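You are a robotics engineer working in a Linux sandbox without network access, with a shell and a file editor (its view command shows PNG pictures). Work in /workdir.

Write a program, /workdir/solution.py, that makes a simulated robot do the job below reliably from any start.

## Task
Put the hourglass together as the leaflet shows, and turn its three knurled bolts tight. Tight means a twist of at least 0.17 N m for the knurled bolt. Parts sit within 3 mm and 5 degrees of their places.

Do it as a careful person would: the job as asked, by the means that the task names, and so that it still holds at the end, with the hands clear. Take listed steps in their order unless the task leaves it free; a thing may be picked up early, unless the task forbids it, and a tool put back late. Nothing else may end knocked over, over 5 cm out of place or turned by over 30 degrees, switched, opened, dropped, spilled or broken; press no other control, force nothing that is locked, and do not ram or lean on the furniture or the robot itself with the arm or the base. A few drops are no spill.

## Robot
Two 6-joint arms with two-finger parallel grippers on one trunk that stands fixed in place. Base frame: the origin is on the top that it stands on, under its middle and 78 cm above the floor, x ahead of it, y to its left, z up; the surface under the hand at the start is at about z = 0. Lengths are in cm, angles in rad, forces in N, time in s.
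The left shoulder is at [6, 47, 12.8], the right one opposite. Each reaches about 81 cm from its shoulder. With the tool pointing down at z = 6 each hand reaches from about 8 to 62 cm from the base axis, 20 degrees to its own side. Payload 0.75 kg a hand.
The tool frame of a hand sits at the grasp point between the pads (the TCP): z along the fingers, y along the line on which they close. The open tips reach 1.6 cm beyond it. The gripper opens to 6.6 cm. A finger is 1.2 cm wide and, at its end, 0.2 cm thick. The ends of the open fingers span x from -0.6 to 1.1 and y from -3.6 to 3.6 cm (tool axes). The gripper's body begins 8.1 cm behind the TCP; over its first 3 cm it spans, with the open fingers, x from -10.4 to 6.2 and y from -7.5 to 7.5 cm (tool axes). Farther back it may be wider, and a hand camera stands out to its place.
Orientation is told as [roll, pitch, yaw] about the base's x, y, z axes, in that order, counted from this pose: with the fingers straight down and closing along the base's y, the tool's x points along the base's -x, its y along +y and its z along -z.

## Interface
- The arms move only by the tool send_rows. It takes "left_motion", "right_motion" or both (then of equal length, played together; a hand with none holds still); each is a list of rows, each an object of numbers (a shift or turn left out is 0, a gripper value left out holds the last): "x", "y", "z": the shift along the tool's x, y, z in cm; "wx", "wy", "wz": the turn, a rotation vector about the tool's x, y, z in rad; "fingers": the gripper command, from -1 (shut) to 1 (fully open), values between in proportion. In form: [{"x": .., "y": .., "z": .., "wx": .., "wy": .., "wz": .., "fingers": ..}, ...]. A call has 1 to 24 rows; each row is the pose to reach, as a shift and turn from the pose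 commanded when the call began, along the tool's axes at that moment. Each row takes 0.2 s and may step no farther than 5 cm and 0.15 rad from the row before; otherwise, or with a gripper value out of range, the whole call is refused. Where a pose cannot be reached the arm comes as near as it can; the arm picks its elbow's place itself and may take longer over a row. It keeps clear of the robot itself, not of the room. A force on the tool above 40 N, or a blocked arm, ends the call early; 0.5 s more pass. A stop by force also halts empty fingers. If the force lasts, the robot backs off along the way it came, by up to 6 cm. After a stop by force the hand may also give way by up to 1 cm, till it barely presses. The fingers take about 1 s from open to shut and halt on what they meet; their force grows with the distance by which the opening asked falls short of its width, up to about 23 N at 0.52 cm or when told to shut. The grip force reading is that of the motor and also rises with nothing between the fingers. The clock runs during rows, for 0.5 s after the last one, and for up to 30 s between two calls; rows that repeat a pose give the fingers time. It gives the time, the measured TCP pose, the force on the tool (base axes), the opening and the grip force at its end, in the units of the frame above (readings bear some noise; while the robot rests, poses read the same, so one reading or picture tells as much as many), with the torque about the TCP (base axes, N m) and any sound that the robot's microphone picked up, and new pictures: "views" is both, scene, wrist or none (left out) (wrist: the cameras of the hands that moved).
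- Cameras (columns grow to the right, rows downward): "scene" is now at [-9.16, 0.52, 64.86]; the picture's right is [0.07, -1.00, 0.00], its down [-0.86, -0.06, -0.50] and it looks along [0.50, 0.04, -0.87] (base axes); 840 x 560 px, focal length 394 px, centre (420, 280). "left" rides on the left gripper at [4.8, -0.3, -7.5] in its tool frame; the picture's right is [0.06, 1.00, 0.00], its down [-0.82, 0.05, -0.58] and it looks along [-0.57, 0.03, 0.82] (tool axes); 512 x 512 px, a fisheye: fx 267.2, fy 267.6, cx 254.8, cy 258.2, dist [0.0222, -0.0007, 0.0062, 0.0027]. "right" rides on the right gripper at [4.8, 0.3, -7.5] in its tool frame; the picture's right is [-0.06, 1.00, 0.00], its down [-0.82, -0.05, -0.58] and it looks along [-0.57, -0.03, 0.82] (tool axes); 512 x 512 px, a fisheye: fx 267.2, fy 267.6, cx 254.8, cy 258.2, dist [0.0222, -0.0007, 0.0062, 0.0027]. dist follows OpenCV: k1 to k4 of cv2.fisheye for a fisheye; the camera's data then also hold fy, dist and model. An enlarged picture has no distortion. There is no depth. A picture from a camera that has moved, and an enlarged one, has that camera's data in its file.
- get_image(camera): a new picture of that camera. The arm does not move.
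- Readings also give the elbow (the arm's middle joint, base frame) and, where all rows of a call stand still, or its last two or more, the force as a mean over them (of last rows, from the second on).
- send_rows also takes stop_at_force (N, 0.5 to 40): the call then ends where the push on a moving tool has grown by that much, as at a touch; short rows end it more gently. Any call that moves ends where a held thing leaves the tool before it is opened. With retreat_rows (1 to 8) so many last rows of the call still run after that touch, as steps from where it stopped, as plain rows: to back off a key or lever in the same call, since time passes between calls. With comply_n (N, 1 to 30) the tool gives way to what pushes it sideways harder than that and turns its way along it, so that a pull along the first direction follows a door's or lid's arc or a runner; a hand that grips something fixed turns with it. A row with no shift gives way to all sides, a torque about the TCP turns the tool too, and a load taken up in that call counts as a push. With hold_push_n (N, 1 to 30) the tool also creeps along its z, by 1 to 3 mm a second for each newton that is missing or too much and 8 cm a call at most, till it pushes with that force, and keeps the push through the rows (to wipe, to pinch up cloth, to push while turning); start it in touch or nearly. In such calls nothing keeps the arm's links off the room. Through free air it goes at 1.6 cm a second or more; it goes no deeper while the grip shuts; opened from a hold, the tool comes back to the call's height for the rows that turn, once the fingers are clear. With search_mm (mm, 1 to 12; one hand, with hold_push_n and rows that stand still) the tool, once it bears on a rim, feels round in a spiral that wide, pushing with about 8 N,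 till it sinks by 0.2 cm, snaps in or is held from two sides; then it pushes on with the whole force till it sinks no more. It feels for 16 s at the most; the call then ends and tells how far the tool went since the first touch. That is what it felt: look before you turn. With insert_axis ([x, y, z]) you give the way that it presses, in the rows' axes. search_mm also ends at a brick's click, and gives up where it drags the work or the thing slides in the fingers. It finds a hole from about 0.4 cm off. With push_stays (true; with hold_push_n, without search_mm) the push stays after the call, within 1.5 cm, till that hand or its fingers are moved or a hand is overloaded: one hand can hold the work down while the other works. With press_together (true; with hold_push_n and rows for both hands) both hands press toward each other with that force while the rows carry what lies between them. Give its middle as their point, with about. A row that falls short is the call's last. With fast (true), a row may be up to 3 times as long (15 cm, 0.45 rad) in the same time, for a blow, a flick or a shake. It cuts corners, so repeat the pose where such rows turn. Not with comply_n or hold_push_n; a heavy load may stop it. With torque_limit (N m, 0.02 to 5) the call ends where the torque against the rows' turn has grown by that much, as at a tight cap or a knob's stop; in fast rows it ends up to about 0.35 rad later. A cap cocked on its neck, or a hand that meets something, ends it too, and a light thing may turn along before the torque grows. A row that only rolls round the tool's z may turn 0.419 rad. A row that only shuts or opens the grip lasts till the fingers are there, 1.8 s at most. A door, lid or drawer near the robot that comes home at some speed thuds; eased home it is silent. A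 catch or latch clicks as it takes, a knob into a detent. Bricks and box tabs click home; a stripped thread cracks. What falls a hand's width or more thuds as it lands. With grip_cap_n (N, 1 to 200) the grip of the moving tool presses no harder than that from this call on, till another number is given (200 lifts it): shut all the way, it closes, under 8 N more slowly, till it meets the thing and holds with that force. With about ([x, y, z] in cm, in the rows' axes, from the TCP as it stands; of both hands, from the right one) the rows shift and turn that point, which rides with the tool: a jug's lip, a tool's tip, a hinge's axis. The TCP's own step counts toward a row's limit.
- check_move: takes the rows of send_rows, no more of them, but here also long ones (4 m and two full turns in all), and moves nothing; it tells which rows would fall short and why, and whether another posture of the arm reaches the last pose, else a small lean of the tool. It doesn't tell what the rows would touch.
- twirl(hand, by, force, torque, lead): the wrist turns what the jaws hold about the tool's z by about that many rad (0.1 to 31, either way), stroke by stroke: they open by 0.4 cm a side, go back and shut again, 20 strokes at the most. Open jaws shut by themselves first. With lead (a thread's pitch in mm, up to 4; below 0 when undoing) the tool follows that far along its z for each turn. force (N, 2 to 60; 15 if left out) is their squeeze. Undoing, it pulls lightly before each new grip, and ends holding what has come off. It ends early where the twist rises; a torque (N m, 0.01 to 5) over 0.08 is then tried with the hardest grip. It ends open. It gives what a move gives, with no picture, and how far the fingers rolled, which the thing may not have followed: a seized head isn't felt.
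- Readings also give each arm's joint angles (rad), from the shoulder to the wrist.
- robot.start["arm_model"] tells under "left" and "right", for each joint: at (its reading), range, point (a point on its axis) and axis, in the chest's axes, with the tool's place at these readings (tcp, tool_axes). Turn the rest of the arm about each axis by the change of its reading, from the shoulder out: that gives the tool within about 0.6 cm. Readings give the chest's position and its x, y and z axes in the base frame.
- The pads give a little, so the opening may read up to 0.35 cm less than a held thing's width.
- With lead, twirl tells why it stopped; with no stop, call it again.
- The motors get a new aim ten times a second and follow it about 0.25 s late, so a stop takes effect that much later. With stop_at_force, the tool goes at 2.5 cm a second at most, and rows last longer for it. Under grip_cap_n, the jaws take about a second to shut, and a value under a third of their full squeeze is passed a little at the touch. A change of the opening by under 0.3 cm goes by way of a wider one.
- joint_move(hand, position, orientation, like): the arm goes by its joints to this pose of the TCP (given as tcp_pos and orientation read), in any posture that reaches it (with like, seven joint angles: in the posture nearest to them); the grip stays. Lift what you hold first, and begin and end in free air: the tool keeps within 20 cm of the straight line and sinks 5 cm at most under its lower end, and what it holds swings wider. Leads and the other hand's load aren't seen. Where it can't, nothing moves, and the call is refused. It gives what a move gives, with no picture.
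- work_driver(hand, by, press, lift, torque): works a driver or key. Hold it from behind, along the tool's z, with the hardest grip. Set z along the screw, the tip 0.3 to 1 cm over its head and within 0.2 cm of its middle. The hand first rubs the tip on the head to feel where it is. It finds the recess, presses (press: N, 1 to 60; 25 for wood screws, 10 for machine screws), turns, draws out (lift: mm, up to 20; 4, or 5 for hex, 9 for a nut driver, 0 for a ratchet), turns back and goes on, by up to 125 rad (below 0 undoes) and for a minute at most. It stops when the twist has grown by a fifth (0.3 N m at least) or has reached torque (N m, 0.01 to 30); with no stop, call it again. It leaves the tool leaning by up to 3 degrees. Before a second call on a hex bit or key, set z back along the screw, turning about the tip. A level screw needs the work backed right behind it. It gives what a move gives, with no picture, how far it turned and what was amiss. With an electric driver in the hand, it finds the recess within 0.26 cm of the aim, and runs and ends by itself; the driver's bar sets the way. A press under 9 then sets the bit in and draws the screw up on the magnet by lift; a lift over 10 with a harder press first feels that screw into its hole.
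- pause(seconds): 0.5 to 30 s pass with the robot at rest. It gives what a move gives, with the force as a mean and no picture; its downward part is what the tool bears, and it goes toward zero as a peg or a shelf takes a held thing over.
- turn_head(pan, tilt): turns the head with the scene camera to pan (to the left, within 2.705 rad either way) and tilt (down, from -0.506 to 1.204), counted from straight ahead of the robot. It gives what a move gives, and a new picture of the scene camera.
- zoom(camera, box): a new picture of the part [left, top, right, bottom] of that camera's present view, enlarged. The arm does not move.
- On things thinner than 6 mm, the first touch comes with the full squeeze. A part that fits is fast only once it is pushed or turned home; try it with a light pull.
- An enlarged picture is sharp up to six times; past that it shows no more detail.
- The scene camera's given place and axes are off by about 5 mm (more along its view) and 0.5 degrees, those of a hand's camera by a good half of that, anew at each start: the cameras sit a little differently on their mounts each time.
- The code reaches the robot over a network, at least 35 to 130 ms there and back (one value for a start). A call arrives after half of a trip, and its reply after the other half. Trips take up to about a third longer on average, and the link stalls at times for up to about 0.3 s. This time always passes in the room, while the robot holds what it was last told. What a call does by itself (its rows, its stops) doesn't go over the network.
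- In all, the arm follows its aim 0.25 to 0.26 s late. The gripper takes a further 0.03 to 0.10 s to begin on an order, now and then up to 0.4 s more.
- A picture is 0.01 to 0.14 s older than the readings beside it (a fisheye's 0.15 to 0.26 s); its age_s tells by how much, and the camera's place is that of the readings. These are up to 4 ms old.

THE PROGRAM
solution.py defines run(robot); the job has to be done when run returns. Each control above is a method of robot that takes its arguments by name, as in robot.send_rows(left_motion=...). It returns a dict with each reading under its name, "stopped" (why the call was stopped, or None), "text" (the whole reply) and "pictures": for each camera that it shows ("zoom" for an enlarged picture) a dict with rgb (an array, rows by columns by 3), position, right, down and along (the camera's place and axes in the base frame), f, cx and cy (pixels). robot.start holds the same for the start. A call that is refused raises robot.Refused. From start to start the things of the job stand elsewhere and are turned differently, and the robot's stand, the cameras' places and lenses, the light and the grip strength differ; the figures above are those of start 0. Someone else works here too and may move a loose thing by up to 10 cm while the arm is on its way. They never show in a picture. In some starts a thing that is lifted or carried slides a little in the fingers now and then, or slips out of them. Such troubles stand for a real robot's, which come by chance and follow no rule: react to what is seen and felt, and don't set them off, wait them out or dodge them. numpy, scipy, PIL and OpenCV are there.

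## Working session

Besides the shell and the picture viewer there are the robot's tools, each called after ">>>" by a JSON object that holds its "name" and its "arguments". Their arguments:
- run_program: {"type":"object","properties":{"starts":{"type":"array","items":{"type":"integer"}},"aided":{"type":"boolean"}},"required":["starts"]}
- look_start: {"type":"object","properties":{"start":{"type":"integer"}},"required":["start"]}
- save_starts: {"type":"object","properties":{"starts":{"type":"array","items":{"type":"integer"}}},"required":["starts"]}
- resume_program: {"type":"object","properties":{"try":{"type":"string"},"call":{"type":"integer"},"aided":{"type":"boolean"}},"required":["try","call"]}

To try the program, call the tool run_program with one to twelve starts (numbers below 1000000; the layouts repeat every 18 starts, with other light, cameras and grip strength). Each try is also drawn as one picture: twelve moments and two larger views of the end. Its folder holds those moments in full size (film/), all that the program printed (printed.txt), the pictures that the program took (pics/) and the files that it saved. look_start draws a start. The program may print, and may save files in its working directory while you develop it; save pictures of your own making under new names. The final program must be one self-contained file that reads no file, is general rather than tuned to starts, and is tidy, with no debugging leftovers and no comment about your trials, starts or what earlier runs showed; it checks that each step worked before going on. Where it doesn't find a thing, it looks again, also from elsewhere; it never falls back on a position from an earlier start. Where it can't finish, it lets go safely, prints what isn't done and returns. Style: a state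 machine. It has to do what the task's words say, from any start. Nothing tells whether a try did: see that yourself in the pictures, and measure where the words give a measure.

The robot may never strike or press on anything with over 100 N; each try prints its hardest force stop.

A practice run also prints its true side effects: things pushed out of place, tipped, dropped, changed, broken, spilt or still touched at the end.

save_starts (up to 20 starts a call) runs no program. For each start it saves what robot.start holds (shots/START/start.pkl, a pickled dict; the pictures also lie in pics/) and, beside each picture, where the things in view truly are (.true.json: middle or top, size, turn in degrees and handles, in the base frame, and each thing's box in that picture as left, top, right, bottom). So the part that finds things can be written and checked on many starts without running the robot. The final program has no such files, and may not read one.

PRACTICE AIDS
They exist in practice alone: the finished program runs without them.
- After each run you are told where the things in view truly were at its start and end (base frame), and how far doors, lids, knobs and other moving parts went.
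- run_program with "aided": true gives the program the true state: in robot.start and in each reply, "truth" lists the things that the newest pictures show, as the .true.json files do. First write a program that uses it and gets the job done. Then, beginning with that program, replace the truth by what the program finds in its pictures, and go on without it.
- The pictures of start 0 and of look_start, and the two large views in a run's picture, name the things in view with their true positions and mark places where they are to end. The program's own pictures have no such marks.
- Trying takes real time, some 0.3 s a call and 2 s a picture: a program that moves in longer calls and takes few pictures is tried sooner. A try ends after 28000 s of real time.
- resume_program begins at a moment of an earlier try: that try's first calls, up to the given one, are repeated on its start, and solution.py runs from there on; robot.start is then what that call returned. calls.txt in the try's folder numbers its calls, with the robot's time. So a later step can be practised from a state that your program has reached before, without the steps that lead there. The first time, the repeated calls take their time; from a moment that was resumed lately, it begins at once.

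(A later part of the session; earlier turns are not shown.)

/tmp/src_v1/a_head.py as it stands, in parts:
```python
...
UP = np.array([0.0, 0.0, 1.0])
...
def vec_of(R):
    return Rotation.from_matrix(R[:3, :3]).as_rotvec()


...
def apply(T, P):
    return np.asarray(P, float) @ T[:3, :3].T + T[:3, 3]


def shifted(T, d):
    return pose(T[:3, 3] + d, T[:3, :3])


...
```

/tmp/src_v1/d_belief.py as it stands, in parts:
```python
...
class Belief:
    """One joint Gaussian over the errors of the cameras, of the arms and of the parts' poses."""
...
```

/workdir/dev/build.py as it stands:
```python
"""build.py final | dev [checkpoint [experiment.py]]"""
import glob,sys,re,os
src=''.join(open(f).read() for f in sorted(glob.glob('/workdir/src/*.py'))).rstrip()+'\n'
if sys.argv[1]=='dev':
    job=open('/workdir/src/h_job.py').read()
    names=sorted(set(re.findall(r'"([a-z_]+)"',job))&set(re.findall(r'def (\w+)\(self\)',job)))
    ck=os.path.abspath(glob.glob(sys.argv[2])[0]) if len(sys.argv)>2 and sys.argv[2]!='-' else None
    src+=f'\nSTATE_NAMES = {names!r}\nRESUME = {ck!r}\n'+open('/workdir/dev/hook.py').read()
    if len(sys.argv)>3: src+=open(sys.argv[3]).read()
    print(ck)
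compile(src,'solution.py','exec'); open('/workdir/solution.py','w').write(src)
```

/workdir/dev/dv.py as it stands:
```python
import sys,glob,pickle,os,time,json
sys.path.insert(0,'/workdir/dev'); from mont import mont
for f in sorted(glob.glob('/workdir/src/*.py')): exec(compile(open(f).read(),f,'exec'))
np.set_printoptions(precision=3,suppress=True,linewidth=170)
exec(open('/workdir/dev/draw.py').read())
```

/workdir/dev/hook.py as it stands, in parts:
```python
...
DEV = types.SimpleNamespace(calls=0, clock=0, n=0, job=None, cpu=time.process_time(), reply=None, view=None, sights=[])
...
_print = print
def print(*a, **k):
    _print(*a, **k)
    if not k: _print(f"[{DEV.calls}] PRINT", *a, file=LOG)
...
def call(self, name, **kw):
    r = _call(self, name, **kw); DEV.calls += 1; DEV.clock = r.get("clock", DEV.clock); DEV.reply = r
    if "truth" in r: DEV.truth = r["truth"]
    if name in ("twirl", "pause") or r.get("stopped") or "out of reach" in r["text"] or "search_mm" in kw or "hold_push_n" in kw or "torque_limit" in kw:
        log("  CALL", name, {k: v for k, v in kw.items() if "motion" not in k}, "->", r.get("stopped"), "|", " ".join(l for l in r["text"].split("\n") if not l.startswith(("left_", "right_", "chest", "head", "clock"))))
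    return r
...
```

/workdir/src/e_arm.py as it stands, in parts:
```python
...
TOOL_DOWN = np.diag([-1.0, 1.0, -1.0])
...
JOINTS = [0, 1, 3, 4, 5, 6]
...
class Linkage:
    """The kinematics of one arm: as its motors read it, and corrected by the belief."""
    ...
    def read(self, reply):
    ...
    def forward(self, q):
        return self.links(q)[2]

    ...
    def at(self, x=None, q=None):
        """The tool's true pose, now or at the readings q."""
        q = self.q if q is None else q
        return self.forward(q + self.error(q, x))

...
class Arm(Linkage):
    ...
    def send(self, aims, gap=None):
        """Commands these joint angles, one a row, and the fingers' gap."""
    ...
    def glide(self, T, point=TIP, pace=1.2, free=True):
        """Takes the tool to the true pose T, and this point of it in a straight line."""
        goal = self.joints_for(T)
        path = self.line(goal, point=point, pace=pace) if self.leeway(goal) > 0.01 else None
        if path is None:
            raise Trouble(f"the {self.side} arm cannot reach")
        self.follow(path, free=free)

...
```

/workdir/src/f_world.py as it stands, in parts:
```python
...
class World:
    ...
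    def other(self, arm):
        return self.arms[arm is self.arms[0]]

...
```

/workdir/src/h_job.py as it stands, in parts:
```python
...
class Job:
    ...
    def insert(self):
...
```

```bash
cd /workdir && cat > dev/x_inch.py <<'E'

def experiment(job):
    w, arm = job.world, job.arm; other = w.other(arm); data = []
    arm.glide(shifted(arm.at(), UP * 2.0), job.foot())
    foot = job.foot()
    def go(aim, tag):
        T = arm.forward(aim); angles = Rotation.from_matrix(T[:3, :3] @ TOOL_DOWN.T).as_euler("xyz")
        r = w.link.call("joint_move", hand=arm.side, position=T[:3, 3].tolist(), orientation=angles.tolist(), like=np.insert(aim, 2, 0).tolist())
        arm.aim = aim
        if not data: _print(r["text"][-600:])
        data.append((tag, DEV.clock, arm.aim.copy(), arm.q.copy(), apply(arm.forward(arm.q), foot), apply(arm.forward(arm.aim), foot), DEV.reply[arm.side + "_joint angles"], DEV.reply[arm.side + "_orientation"], DEV.reply[arm.side + "_tcp_pos"]))
    for i in range(4): go(arm.aim, "j5 same")
    for j, step, n in ((4, 1e-3, 12), (0, 1e-3, 10), (2, 2e-3, 10), (1, 4e-3, 10)):
        for s in (1, -1):
            for i in range(n): go(arm.aim + np.eye(6)[j] * s * step * (-1 if j == 1 else 1), f"j{j}")
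    pickle.dump(data, open("inch.pkl", "wb"))
E
cat > /tmp/i.py <<'E'
import pickle,numpy as np,glob,sys,itertools
d=pickle.load(open(sorted(glob.glob('runs/*/inch.pkl'))[-1],'rb'))
for tag,g in itertools.groupby(d,lambda r:r[0]):
    g=list(g); j=int(tag[1]); A=np.array([r[2] for r in g]); Q=np.array([r[3] for r in g]); P=np.array([r[4] for r in g])
    print(tag,'dt %.2f'%((g[-1][1]-g[0][1])/(len(g)-1)),'off',((A[0]-Q[0])*1e3).round(0))
    rows=[('aim',(A-A[0])[:,j]*1e3)]+[(f'q{k}',(Q-Q[0])[:,k]*1e3) for k in range(6)]+[('xyz'[k],(P-P[0])[:,k]*100) for k in range(3)]
    for n,v in rows: print('  %3s'%n,''.join('%4.0f'%a for a in v))
E
python3 dev/build.py dev 'runs/009_start0/ck/0310_align.pkl' dev/x_inch.py
```

```text
/workdir/runs/009_start0/ck/0310_align.pkl
```

>>> {"name": "resume_program", "arguments": {"try": "009_start0", "call": 310}}

```text
start 0: the program ran to its end; ended at 538 s after 89 calls; force stops 0; side effects: hourglass bolt2 is still touched; picture: runs/013_start0/film.png
truly, at the start (base frame, cm): hourglass base middle [28.3, -5.4, 1.3], turned -87.0 degrees; dark cork ring middle [8.9, 7.6, 0.9], turned -57.0 degrees; dark cork ring middle [38.9, 26.8, 0.9], turned -47.0 degrees; sand glass middle [16.8, 27.3, 5.6], turned -3.0 degrees; walnut pillar middle [28.7, 18.1, 8.2], turned -86.0 degrees; walnut pillar middle [34.6, 18.5, 8.2], turned -86.0 degrees; walnut pillar middle [40.6, 18.9, 8.2], turned -86.0 degrees; three-armed top plate middle [45.0, -10.7, 0.6], turned -49.0 degrees; knurled bolt middle [21.6, -27.3, 8.5], turned -74.0 degrees; knurled bolt middle [27.3, -25.7, 8.5], turned -74.0 degrees; knurled bolt middle [33.1, -24.1, 8.5], turned -74.0 degrees; bolt block middle [27.2, -25.7, 2.0],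 turned -74.0 degrees; peg board middle [34.9, 14.5, 2.0], turned -86.0 degrees; rolled green yoga mat middle [52.5, -38.8, 6.1], its own corners [[83.0, -35.7, 5.6], [22.0, -35.7, 5.5], [22.0, -50.2, 6.1], [83.0, -50.2, 6.2]], 11% lying open; leaflet middle [67.4, -4.1, 13.3], turned -82.0 degrees
truly, at the end (base frame, cm): hourglass base middle [28.3, -5.4, 1.3], turned -87.0 degrees; dark cork ring middle [28.3, -5.5, 2.6], turned -40.0 degrees; dark cork ring middle [28.2, -5.5, 13.3], turned 45.0 degrees; sand glass middle [28.3, -5.5, 8.0], turned -1.0 degrees; walnut pillar middle [32.9, -5.2, 8.4], turned -40.0 degrees; walnut pillar middle [25.8, -1.6, 8.4], turned -99.0 degrees; walnut pillar middle [26.1, -9.5, 8.4], turned -171.0 degrees; three-armed top plate middle [27.6, -4.4, 14.8], turned 33.0 degrees; knurled bolt middle [21.6, -27.3, 8.5], turned -74.0 degrees; knurled bolt middle [27.3, -25.7, 8.5], turned -74.0 degrees; knurled bolt middle [32.6, -5.4, 27.8], turned -56.0 degrees; peg board middle [34.9, 14.5, 2.0], turned -86.0 degrees; leaflet middle [67.4, -4.1, 13.3], turned -82.0 degrees; bolt block middle [27.2, -25.7, 2.0], turned -74.0 degrees
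e: [0.01, -0.03, 0.02]
left_finger_gap: 6.57
left_grasp_force: 0.0
left_joint angles: [0.604, 0.26, 0.0, 1.499, 1.103, 1.178, -1.545]
left_elbow: [17.21, 39.33, 40.2]
right_tcp_pos: [33.04, -5.27, 35.11]
right_orientation: [-0.021, -0.391, 1.072]
right_ft_force: [-0.5, -2.3, -3.2]
right_ft_torque: [0.03, -0.08, -0.01]
right_finger_gap: 2.38
right_grasp_force: 23.5
right_joint angles: [0.991, 0.353, 0.0, 0.705, 0.01, 1.693, -0.075]
right_elbow: [14.5, -33.56, 38.92]
chest position: [0.01, -0.01, 12.8]
chest axes: [[1.0, 0.0, 0.0], [0.0, 1.0, 0.0], [0.0, 0.0, 1.0]]
head pan, tilt: [0.002, 1.049]
calls 399 clock 537.6 cpu 0
```

```bash
cd /workdir; python3 /tmp/i.py
```

```text
j5 same dt 0.77 off [  0. -12. -24.  -0.  12.   2.]
  aim    0   0   0   0
   q0    0   0   0   0
   q1    0   0   1   1
   q2    0  -1  -3  -4
   q3    0   0   0   0
   q4    0   1   2   2
   q5    0   0   0   0
    x    0   0   0   0
    y    0   0  -0   0
    z    0   1   3   4
j4 dt 0.80 off [  1. -13. -12.  -0.   0.   3.]
  aim    0   1   2   3   4   5   6   7   8   9  10  11  10   9   8   7   6   5   4   3   2   1   0  -1
   q0    0   0  -0   0   0   0   0   0  -0  -0  -0  -0  -0  -0  -1  -1  -1  -1  -1  -0  -0  -0  -0  -0
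   q1    0   2  -0   1   1   1   1   1   0   2   1   1   1   2   3   4   1   2   3   1   1   1   0   1
   q2    0  -5  -2  -3  -4  -5  -4   3   6 -10  -8  -9 -10 -11 -13 -14  -9 -11 -16   1   1   1   2   1
   q3    0  -1   0  -0  -0  -0  -0   2   2   1   2   2   2   2   2   2   2   2   2   2   2   2   2   2
   q4    0   5   2   3   3   4   3   1  -1  17  14  15  15  16  17  18  13  14  18  -0  -0  -0  -1  -1
   q5    0   1  -0   0   0   0   0   0   0  -0  -0  -0  -0  -0  -0  -0  -0  -0  -0  -0  -0  -0  -0   0
    x    0  -4  -1  -3  -3  -3  -3 -11 -10 -24 -21 -21 -21 -21 -19 -19 -18 -18 -19  -4  -4  -4  -4  -4
    y    0  -6  -3  -1  -1  -1  -1  -5  -5 -29 -27 -27 -27 -26 -25 -25 -22 -21 -25   2   3   3   3   4
    z    0   4   5   6   7   8   7 -15 -19  10  12  13  14  15  15  16  16  17  26  -5  -6  -6  -7  -7
j0 dt 0.79 off [  2. -14. -14.  -3.   0.   5.]
  aim    0   1   2   3   4   5   6   7   8   9   8   7   6   5   4   3   2   1  -0  -1
   q0    0   0   3   3   4   5   8   8   8  11  12  11  12  10  10   8   8   5   5   3
   q1    0  -0   4   3   4   4   4   3   3   3   3   4   4   5   6   3   4   3   3   4
   q2    0   1 -10  -8  -9  -9 -10  -9  -9  -9  -9 -10  -9 -13 -14  -9 -10  -8  -7  -9
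   q3    0  -0  -1  -1  -1  -2  -2  -2  -3  -6  -6  -6  -6  -6  -6  -6  -6  -5  -5  -4
   q4    0  -1   5   4   5   5   5   5   5   4   4   5   4   6   7   4   5   4   3   4
   q5    0  -0   2   2   3   5   6   6   6   9   9   9   9   9   9  10  10   7   7   5
    x    0   0  -9 -10 -13 -14 -26 -26 -26 -33 -34 -33 -33 -26 -26 -20 -19 -10  -9   1
    y    0  -0  10  10  13  14  20  20  21  27  27  27  28  25  25  18  18  11  11   7
    z    0  -1  11  10  10  10  12  11  10   9  10  10   9  11  13  10  10   9   8   8
j2 dt 0.79 off [ -1. -18.  -2.   1.  -4.   0.]
  aim    0   2   4   6   8  10  12  14  16  18  16  14  12  10   8   6   4   2   0  -2
   q0    0  -1  -1  -1  -1  -1  -1  -1  -1  -0  -1  -1  -1  -1  -1  -1  -1  -1  -1  -1
   q1    0  -2  -1  -1  -0  -0  -2  -2  -0  -1  -2  -3  -3   0  -2  -0   2   0  -1  -2
   q2    0  13  10   8   8  10  14  17  15  20  23  23  24  12  15  12   5   7   5   6
   q3    0   0   0   0   0   0   0   1   1   1   1   1   1   1   1   1   1   1  -1  -0
   q4    0  -8   0   1   1  -3  -5  -5  -3  -3  -4  -5  -4   4   1   2   4   1   1  -1
   q5    0  -2  -2  -2  -2  -2  -2  -0  -0   0  -0  -0  -0  -0  -0  -0  -0   0   0   0
    x    0   3  -7  -7  -7  -1  -1  -8 -10 -17 -17 -17 -19 -19 -18 -17 -11 -10  -3  -0
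    y    0   1 -20 -21 -20 -12 -13 -16 -19 -26 -27 -27 -31 -32 -29 -28 -19 -15 -13  -9
    z    0 -25 -28 -26 -26 -30 -33 -44 -47 -59 -61 -62 -63 -44 -43 -41 -26 -24 -14 -11
j1 dt 0.79 off [ -1. -20. -10.   1.  -3.  -0.]
  aim    0  -4  -8 -12 -16 -20 -24 -28 -32 -36 -32 -28 -24 -20 -16 -12  -8  -4   0   4
   q0    0  -1  -2  -1  -2  -1  -1  -1  -1  -1  -1  -0  -1  -1  -1  -1  -1  -0  -1  -0
   q1    0  -0   2   1  -1  -1  -1  -4  -7 -16 -17 -16 -16 -18 -16 -19 -18 -12 -11 -13
   q2    0  -5  -8  -5  -2  -5  -5  -8  -4  -6   3  -2  -1  -7   0  -1  -3  -8  -7   2
   q3    0   4   5   3   4   3   3  -1  -1  -0  -0   2   2   2   2   2   2   2   3   0
   q4    0   0   4  -1  -2   3   1   2   3   1  -8  -2  -5   3  -6  -1   0   6   1  -7
   q5    0  -2  -2  -1  -3  -0  -0  -1  -1  -3  -2  -1  -1  -1  -1  -1  -1  -1  -2  -2
    x    0   1  -4   5   3  -3  -1   9   2   7  11  -4   1  -7   1  -8  -7  -9   1   9
    y    0  10   7  13  11   3   8  -1 -11  -6   4   1   9  -6   9  -4  -3  -8   3  10
    z    0  17  16  12  12  17  20  43  43 102  82  84  86 109  85  98  99  84  76  62
```

```bash
cd /workdir && cat > dev/x_cmd.py <<'E'

def experiment(job):
    w, arm = job.world, job.arm; data = []; s = arm.side
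    arm.glide(shifted(arm.at(), UP * 2.0), job.foot())
    def go(aim, tag):
        arm.send([aim] * 2); R = [DEV.reply] + [w.link.call("pause", seconds=0.5) for _ in range(2)]
        data.append((tag, DEV.clock, arm.aim.copy(), arm.q.copy(), np.mean([r[s + "_joint angles"] for r in R], 0)[JOINTS], np.mean([r[s + "_mean force"] for r in R[1:]], 0), np.array([r[s + "_ft_torque"] for r in R]), np.array([r[s + "_ft_force"] for r in R])))
    for i in range(3): go(arm.aim, "j5 same")
    for j, step, n in ((1, 3e-3, 8), (4, 1e-3, 14), (5, 2e-3, 12), (0, 1e-3, 10)):
        for k in (1, -1):
            for i in range(n): go(arm.aim + np.eye(6)[j] * k * step * (-1 if j == 1 else 1), f"j{j}")
    pickle.dump(data, open("cmd.pkl", "wb"))
E
cat > /tmp/c.py <<'E'
exec(open('/workdir/dev/dv.py').read())
S=pickle.load(open('/workdir/shots/0/start.pkl','rb')); L=Linkage(Belief(),'right',S)
d=pickle.load(open(sorted(glob.glob('/workdir/runs/*/cmd.pkl'))[-1],'rb'))
def jac(q):
    T=L.forward(q); J=[]
    for e in np.eye(6):
        U=L.forward(q+1e-5*e); J.append(np.r_[(U[:3,3]-T[:3,3])/100,vec_of(U[:3,:3]@T[:3,:3].T)]/1e-5)
    return np.array(J).T
kp=np.array([43,265,227,10.4,37.1,10.4])
print('noise',np.mean([r[6].std(0,ddof=1) for r in d],0),np.mean([r[7].std(0,ddof=1) for r in d],0))
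for tag,g in itertools.groupby(d,lambda r:r[0]):
    g=list(g); j=int(tag[1]); A=np.array([r[2] for r in g]); Q=np.array([r[4] for r in g])
    tau=np.array([-jac(r[3]).T@np.r_[r[5],r[6].mean(0)] for r in g])
    print(tag,'off',((A[0]-Q[0])*1e3).round(0))
    print('  aim',''.join('%4.0f'%a for a in (A-A[0])[:,j]*1e3))
    for k in ((1,2,4) if j in (1,4) else (0,1,2,4,5)):
        print('   q%d'%k,''.join('%4.0f'%a for a in (Q-Q[0])[:,k]*1e3)); print('   t%d'%k,''.join('%4.0f'%a for a in tau[:,k]/kp[k]*1e3))
E
python3 dev/build.py dev 'runs/009_start0/ck/0310_align.pkl' dev/x_cmd.py; sed -i 's/name in ("twirl", "pause")/name in ("twirl",)/' dev/hook.py
```

```text
/workdir/runs/009_start0/ck/0310_align.pkl
```

>>> {"name": "resume_program", "arguments": {"try": "009_start0", "call": 310}}

```text
start 0: the program ran to its end; ended at 755 s after 274 calls; force stops 0; side effects: hourglass bolt2 is still touched; picture: runs/014_start0/film.png
truly, at the start (base frame, cm): hourglass base middle [28.3, -5.4, 1.3], turned -87.0 degrees; dark cork ring middle [8.9, 7.6, 0.9], turned -57.0 degrees; dark cork ring middle [38.9, 26.8, 0.9], turned -47.0 degrees; sand glass middle [16.8, 27.3, 5.6], turned -3.0 degrees; walnut pillar middle [28.7, 18.1, 8.2], turned -86.0 degrees; walnut pillar middle [34.6, 18.5, 8.2], turned -86.0 degrees; walnut pillar middle [40.6, 18.9, 8.2], turned -86.0 degrees; three-armed top plate middle [45.0, -10.7, 0.6], turned -49.0 degrees; knurled bolt middle [21.6, -27.3, 8.5], turned -74.0 degrees; knurled bolt middle [27.3, -25.7, 8.5], turned -74.0 degrees; knurled bolt middle [33.1, -24.1, 8.5], turned -74.0 degrees; bolt block middle [27.2, -25.7, 2.0], turned -74.0 degrees; peg board middle [34.9, 14.5, 2.0], turned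 -86.0 degrees; rolled green yoga mat middle [52.5, -38.8, 6.1], its own corners [[83.0, -35.7, 5.6], [22.0, -35.7, 5.5], [22.0, -50.2, 6.1], [83.0, -50.2, 6.2]], 11% lying open; leaflet middle [67.4, -4.1, 13.3], turned -82.0 degrees
truly, at the end (base frame, cm): hourglass base middle [28.3, -5.4, 1.3], turned -87.0 degrees; dark cork ring middle [28.3, -5.5, 2.6], turned -40.0 degrees; dark cork ring middle [28.2, -5.5, 13.3], turned 45.0 degrees; sand glass middle [28.3, -5.5, 8.0], turned -1.0 degrees; walnut pillar middle [32.9, -5.2, 8.4], turned -40.0 degrees; walnut pillar middle [25.8, -1.6, 8.4], turned -99.0 degrees; walnut pillar middle [26.1, -9.5, 8.4], turned -171.0 degrees; three-armed top plate middle [27.6, -4.4, 14.8], turned 33.0 degrees; knurled bolt middle [21.6, -27.3, 8.5], turned -74.0 degrees; knurled bolt middle [27.3, -25.7, 8.5], turned -74.0 degrees; knurled bolt middle [32.6, -5.4, 27.2], turned -57.0 degrees; peg board middle [34.9, 14.5, 2.0], turned -86.0 degrees; leaflet middle [67.4, -4.1, 13.3], turned -82.0 degrees; bolt block middle [27.2, -25.7, 2.0], turned -74.0 degrees
calls 584 clock 755.3 cpu 1
```

```bash
cd /workdir; python3 /tmp/c.py
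```

```text
noise [0.019 0.019 0.018] [0.49  0.575 0.555]
j5 same off [  2. -13. -22.  -1.  11.   2.]
  aim    0   0   0
   q0    0  -1  -1
   t0   -0  -1  -1
   q1    0   0   0
   t1    1   0   0
   q2    0   2   2
   t2    3   2   1
   q4    0  -1  -1
   t4   15  11   9
   q5    0  -2  -2
   t5    1   1  -2
j1 off [  2. -16. -23.  -1.   7.   4.]
  aim    0  -3  -6  -9 -12 -15 -18 -21 -18 -15 -12  -9  -6  -3   0   3
   q1    0   0   0   0   0  -1  -2  -3  -4  -5  -5  -5  -7  -7  -6  -5
   t1   -5  -4   1  -5  -2  -2  -0  -2  -0  -4  -0   0  -2  -1  -3  -1
   q2    0 -14 -13 -19 -21 -18 -16 -16 -15 -10  -9  -8   3   3  -9 -11
   t2   -6  -6   4  -7  -2  -1   3   0   3  -5   2   2  -0   1  -5  -1
   q4    0   9   7  12  14   9   8   8   7   6   4   1  -8  -8   7   6
   t4  -22 -25  21 -24  -4   4  20  12  18 -15  13  14   5   9 -23  -4
j4 off [  1.  -8. -13.   0.   2.   4.]
  aim    0   1   2   3   4   5   6   7   8   9  10  11  12  13  12  11  10   9   8   7   6   5   4   3   2   1   0  -1
   q1    0   0   0   1   1   1   3   3   3   3   5   5   5   5   6   7   7   7   7   7   7   7   7   7   7   8   8   8
   t1   -2  -2  -3  -5  -1  -2  -2  -1  -1  -2  -5  -3  -0  -0  -0  -1  -3  -2   1   0  -1  -1   1  -5  -4   0  -0  -0
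   q2    0  12  11  -1  -1  -1  -1  -1  -1  -3  -7 -10  -4  -3  -2  -1  -1  -3  -2   0   1   1   3  -2  -9 -10  -8  -7
   t2   -3  -2  -3  -8  -0  -3  -3  -1  -2  -2  -8  -5   0   1   0  -0  -4  -3   3   1   1   0   2  -7  -7   1   0   0
   q4    0  -7  -7   5   5   5   5   5   5   5  17  19  15  14  14  14  14  14  10   8   8   8   7   8  12   8   7   5
   t4  -11  -7  -6 -32   1 -12 -10  -1  -9  -8 -32 -18   3   7   3   1 -14 -11  15   8   6   4   7 -28 -29   7   3   2
j5 off [  1. -16.  -7.  -4.  -4.   6.]
  aim    0   2   4   6   8  10  12  14  16  18  20  22  20  18  16  14  12  10   8   6   4   2   0  -2
   q0    0   0   0   0   0   0   1   2   2   2   2   1   0   0   1   2   2   0   0   0   0   0   0   0
   t0    0   1  -0  -0   2   3  -0   2  -2  -2  -0  -1  -1   1  -2  -3  -2  -1   0  -1   0  -0  -0  -1
   q1    0   0   0   0   0   0   0   0   0   0   0   0   2   2   2   2   2   2   2   2   1   0   0   0
   t1   -2  -3  -2  -5  -5  -0  -1  -1  -5  -4  -2  -2  -4  -1  -1  -1  -1  -3   1  -3  -2  -1  -1  -2
   q2    0  -1  12  15   4   4   6   6   4   3   1   1  -1  -1  -1  -1  -1  -1   5  15  15  15  15  15
   t2   -2  -4  -2  -6  -7   2   1  -0  -7  -5  -4  -2  -5  -1  -1  -1  -2  -4   3  -2  -1  -0  -0  -1
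   q4    0   0  -7  -9  -3  -4  -4  -4  -2  -2  -2  -2   0   0   0   0   0   0  -3 -12 -12 -11 -11 -11
   t4   -6 -14  -3 -20 -25  15   7   5 -25 -20 -15  -5 -19   0  -1  -1  -6 -15  17  -2   3   5   3   4
   q5    0   0   3   5  12  12  12  12  21  21  21  21  21  21  21  21  21  14  13  12  12   5   5   5
   t5   -0  -2   1   1   3   3   1  -0  -1   1   1   1   0   1  -0   1  -1  -0  -2  -1  -1   0   2   0
j0 off [  2. -16. -20.  -1.   7.  -1.]
  aim    0   1   2   3   4   5   6   7   8   9   8   7   6   5   4   3   2   1  -0  -1
   q0    0   0   2   2   5   6   6   6   7   9   9   9   9   7   7   7   6   5   4   2
   t0    1  -1   2   3   1   1  -1   1   1   2   1   0   1  -1  -2   0  -1   2  -0  -3
   q1    0   0   0   0   0  -1  -1  -1  -1  -1  -2  -3  -3  -3  -3  -3  -3  -3  -2  -3
   t1   -5  -3  -0  -2  -4  -1  -1  -2  -2  -3   0  -3  -3   0  -4  -3  -1  -3  -3   1
   q2    0  -2  -3  -3   4   3   4   4   4   1   2   2   1   3   2  -1  -1  -3  -4  -3
   t2   -6  -4   1  -1  -4  -0   1  -1  -1  -3   2  -2  -2   3  -6  -4  -1  -5  -4   2
   q4    0   1   1   0  -0   0   0   0   0   2   2   2   2   1   2   2   2   3   4   4
   t4  -21 -14   7  -2 -15   4   9  -0  -1  -8  14  -5  -4  15 -20 -15   2 -16 -12  14
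   q5    0   0   2  -2  -2  -2  -2  -2  -2   0   0   0   0   0   0   0  -2  -2  -2  -3
   t5    3   1  -0  -3   1   1  -1   2   1   4  -0   1  -2  -2   2   0  -2  -1  -4   0
```

```bash
cd /workdir && ls runs/*/*.pkl; cat > /tmp/f.py <<'E'
import pickle,numpy as np,glob,itertools
np.set_printoptions(precision=2,suppress=True,linewidth=200)
d=pickle.load(open(glob.glob('/workdir/runs/*/fric.pkl')[0],'rb'))
for tag,g in itertools.groupby(d,lambda r:r[0]):
    g=list(g)
    if tag!='stair': continue
    for a in (0,1):
        A=np.array([r[2][a] for r in g]); Q=np.array([r[3][a] for r in g]); print('posture',A.mean(0))
        for k in (1,2,4): print('   off%d'%k,''.join('%4.0f'%v for v in (A-Q)[:,k]*1e3))
E
python3 /tmp/f.py
```

```text
runs/003_start0/log.pkl
runs/004_start0/log.pkl
runs/005_start0/log.pkl
runs/005_start1/log.pkl
runs/005_start3/log.pkl
runs/005_start8/log.pkl
runs/006_start0/log.pkl
runs/008_start0/fric.pkl
runs/008_start8/fric.pkl
runs/010_start0/noise.pkl
runs/011_start0/inch.pkl
runs/012_start0/jump.pkl
runs/013_start0/inch.pkl
runs/014_start0/cmd.pkl
posture [ 0.19 -0.59  2.14  0.07  1.4  -0.37]
   off1  -12 -22 -22 -20 -20 -22 -21 -18  -6   1   2   6   2   2   7   4
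   off2   -4 -10 -14 -13 -12 -10  -9 -11  -5   1   2  -1   0   1  -3  -2
   off4   -6  -4  -3  -3  -1  -3  -8  -4   1   0   1   4  -4   2   5   3
posture [ 0.19 -0.59  2.14  0.07  1.4  -0.37]
   off1  -12 -17 -18 -17 -16 -16 -15 -15  -2   7   5   8   4   6   3   7
   off2   -7 -13 -14 -16 -17 -15 -16 -15  -8  -2  -3  -4  -1  -1   2  -0
   off4   -1  -7  -6  -5  -4  -5  -4  -5  -1   4   6   7   3   6   1   5
posture [ 0.18 -0.31  1.98  0.11  1.19 -0.39]
   off1  -15 -26 -31 -26 -29 -28 -25 -28 -16  -3   4   5   7   5   1   2
   off2   -9 -14  -9 -13 -14 -14 -16 -12  -6  -6  -2  -4  -6  -1   1  -2
   off4   -2  -4  -7   2  -1  -4  -4  -9   1   2   2   3   3   3   3   5
posture [ 0.18 -0.31  1.98  0.11  1.19 -0.39]
   off1   -9 -21 -27 -27 -29 -28 -26 -30 -18  -6   1   4   4   3   1   3
   off2  -13 -15 -14 -14 -12 -11 -13 -10  -4  -3  -2  -5  -4  -4   0  -0
   off4    1  -3  -4  -4  -6  -7  -4  -7  -0   4   7   6   6   6   3   5
posture [ 0.2   0.02  1.64  0.11  1.2  -0.37]
   off1   -7 -19 -31 -37 -36 -36 -33 -37 -24 -12  -1  -2  -3   4  -0  -0
   off2  -21 -19 -13 -13 -13 -10 -14 -13  -7  -2  -4  -2  -3  -7  -4  -2
   off4    0   1  -1  -6  -4  -3  -3  -6   2   2   5   3   2   6   5   4
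posture [ 0.2   0.02  1.64  0.11  1.2  -0.37]
   off1  -13 -24 -35 -34 -34 -35 -33 -35 -25 -12   0  -5  -1  -1  -4   0
   off2  -10 -14 -10 -12 -12 -11 -16 -13  -4  -2  -5   1   3   0   3   1
   off4   -6  -8  -8  -8  -5  -9  -2  -5   1   5   7  -1   2   1  -3  -1
posture [ 0.19  0.27  1.34  0.17  1.12 -0.4 ]
   off1  -22 -33 -44 -44 -43 -47 -47 -47 -34 -22 -10  -3  -2  -7  -4  -2
   off2   -6 -11 -12  -8 -12  -9  -9 -11  -5   1  -2   0  -5  -3  -4  -3
   off4   -7  -7  -4  -7  -3  -7  -8  -6   0  -5   1   1   7  -2   2   4
posture [ 0.19  0.27  1.34  0.17  1.12 -0.4 ]
   off1  -20 -32 -44 -40 -42 -38 -40 -43 -31 -19  -7  -1  -6  -1  -3   0
   off2  -10 -14 -13 -17 -14 -20 -17 -10  -3   1   2  -4  -1  -4   2  -2
   off4   -6  -3  -7  -4  -8  -2  -4  -4   2   4   3   4  -2   1   1  -0
posture [ 0.17  0.51  1.02  0.29  0.97 -0.46]
   off1  -17 -28 -39 -46 -46 -47 -45 -52 -39 -27 -17  -6  -3  -3  -6  -2
   off2   -8 -13  -8  -8 -12 -13 -16  -9  -3  -6  -2  -9 -12  -7  -5  -7
   off4   -9  -2  -8  -5  -2   3  -2  -8  -1   3  -3  -1  -2  -0  -3   2
posture [ 0.17  0.51  1.02  0.29  0.97 -0.46]
   off1  -17 -30 -41 -51 -49 -49 -53 -51 -38 -26 -15  -3  -3  -3  -5  -3
   off2  -15 -18 -14 -11 -14 -17  -5 -11 -11 -16  -7  -4  -5  -8 -12  -8
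   off4   -3   1  -4  -9  -1  -5 -11 -12   2   9   1   2   1   1   2   8
posture [ 0.17  0.18  1.13  0.2   1.32 -0.38]
   off1  -12 -25 -36 -44 -44 -47 -42 -42 -30 -18  -7  -3   3   2   3  -1
   off2   -9  -4 -12 -11 -14  -3  -8  -7  -1  -5  -8  -9  -9 -13  -8  -4
   off4   -4 -11  -2  -7  -3 -10  -8  -7  -5  -1   2  -2   4   5   3  -2
posture [ 0.17  0.18  1.13  0.2   1.32 -0.38]
   off1  -20 -33 -41 -43 -44 -41 -43 -41 -27 -14  -5  -1   4  -2  -2  -0
   off2   -3  -4  -8  -3  -3  -9  -6  -4   2   1  -1  -3  -9  -3  -0   0
   off4   -7 -11 -10 -14  -7  -6 -11  -9   1   1  -2   0   5  -3  -2  -0
```

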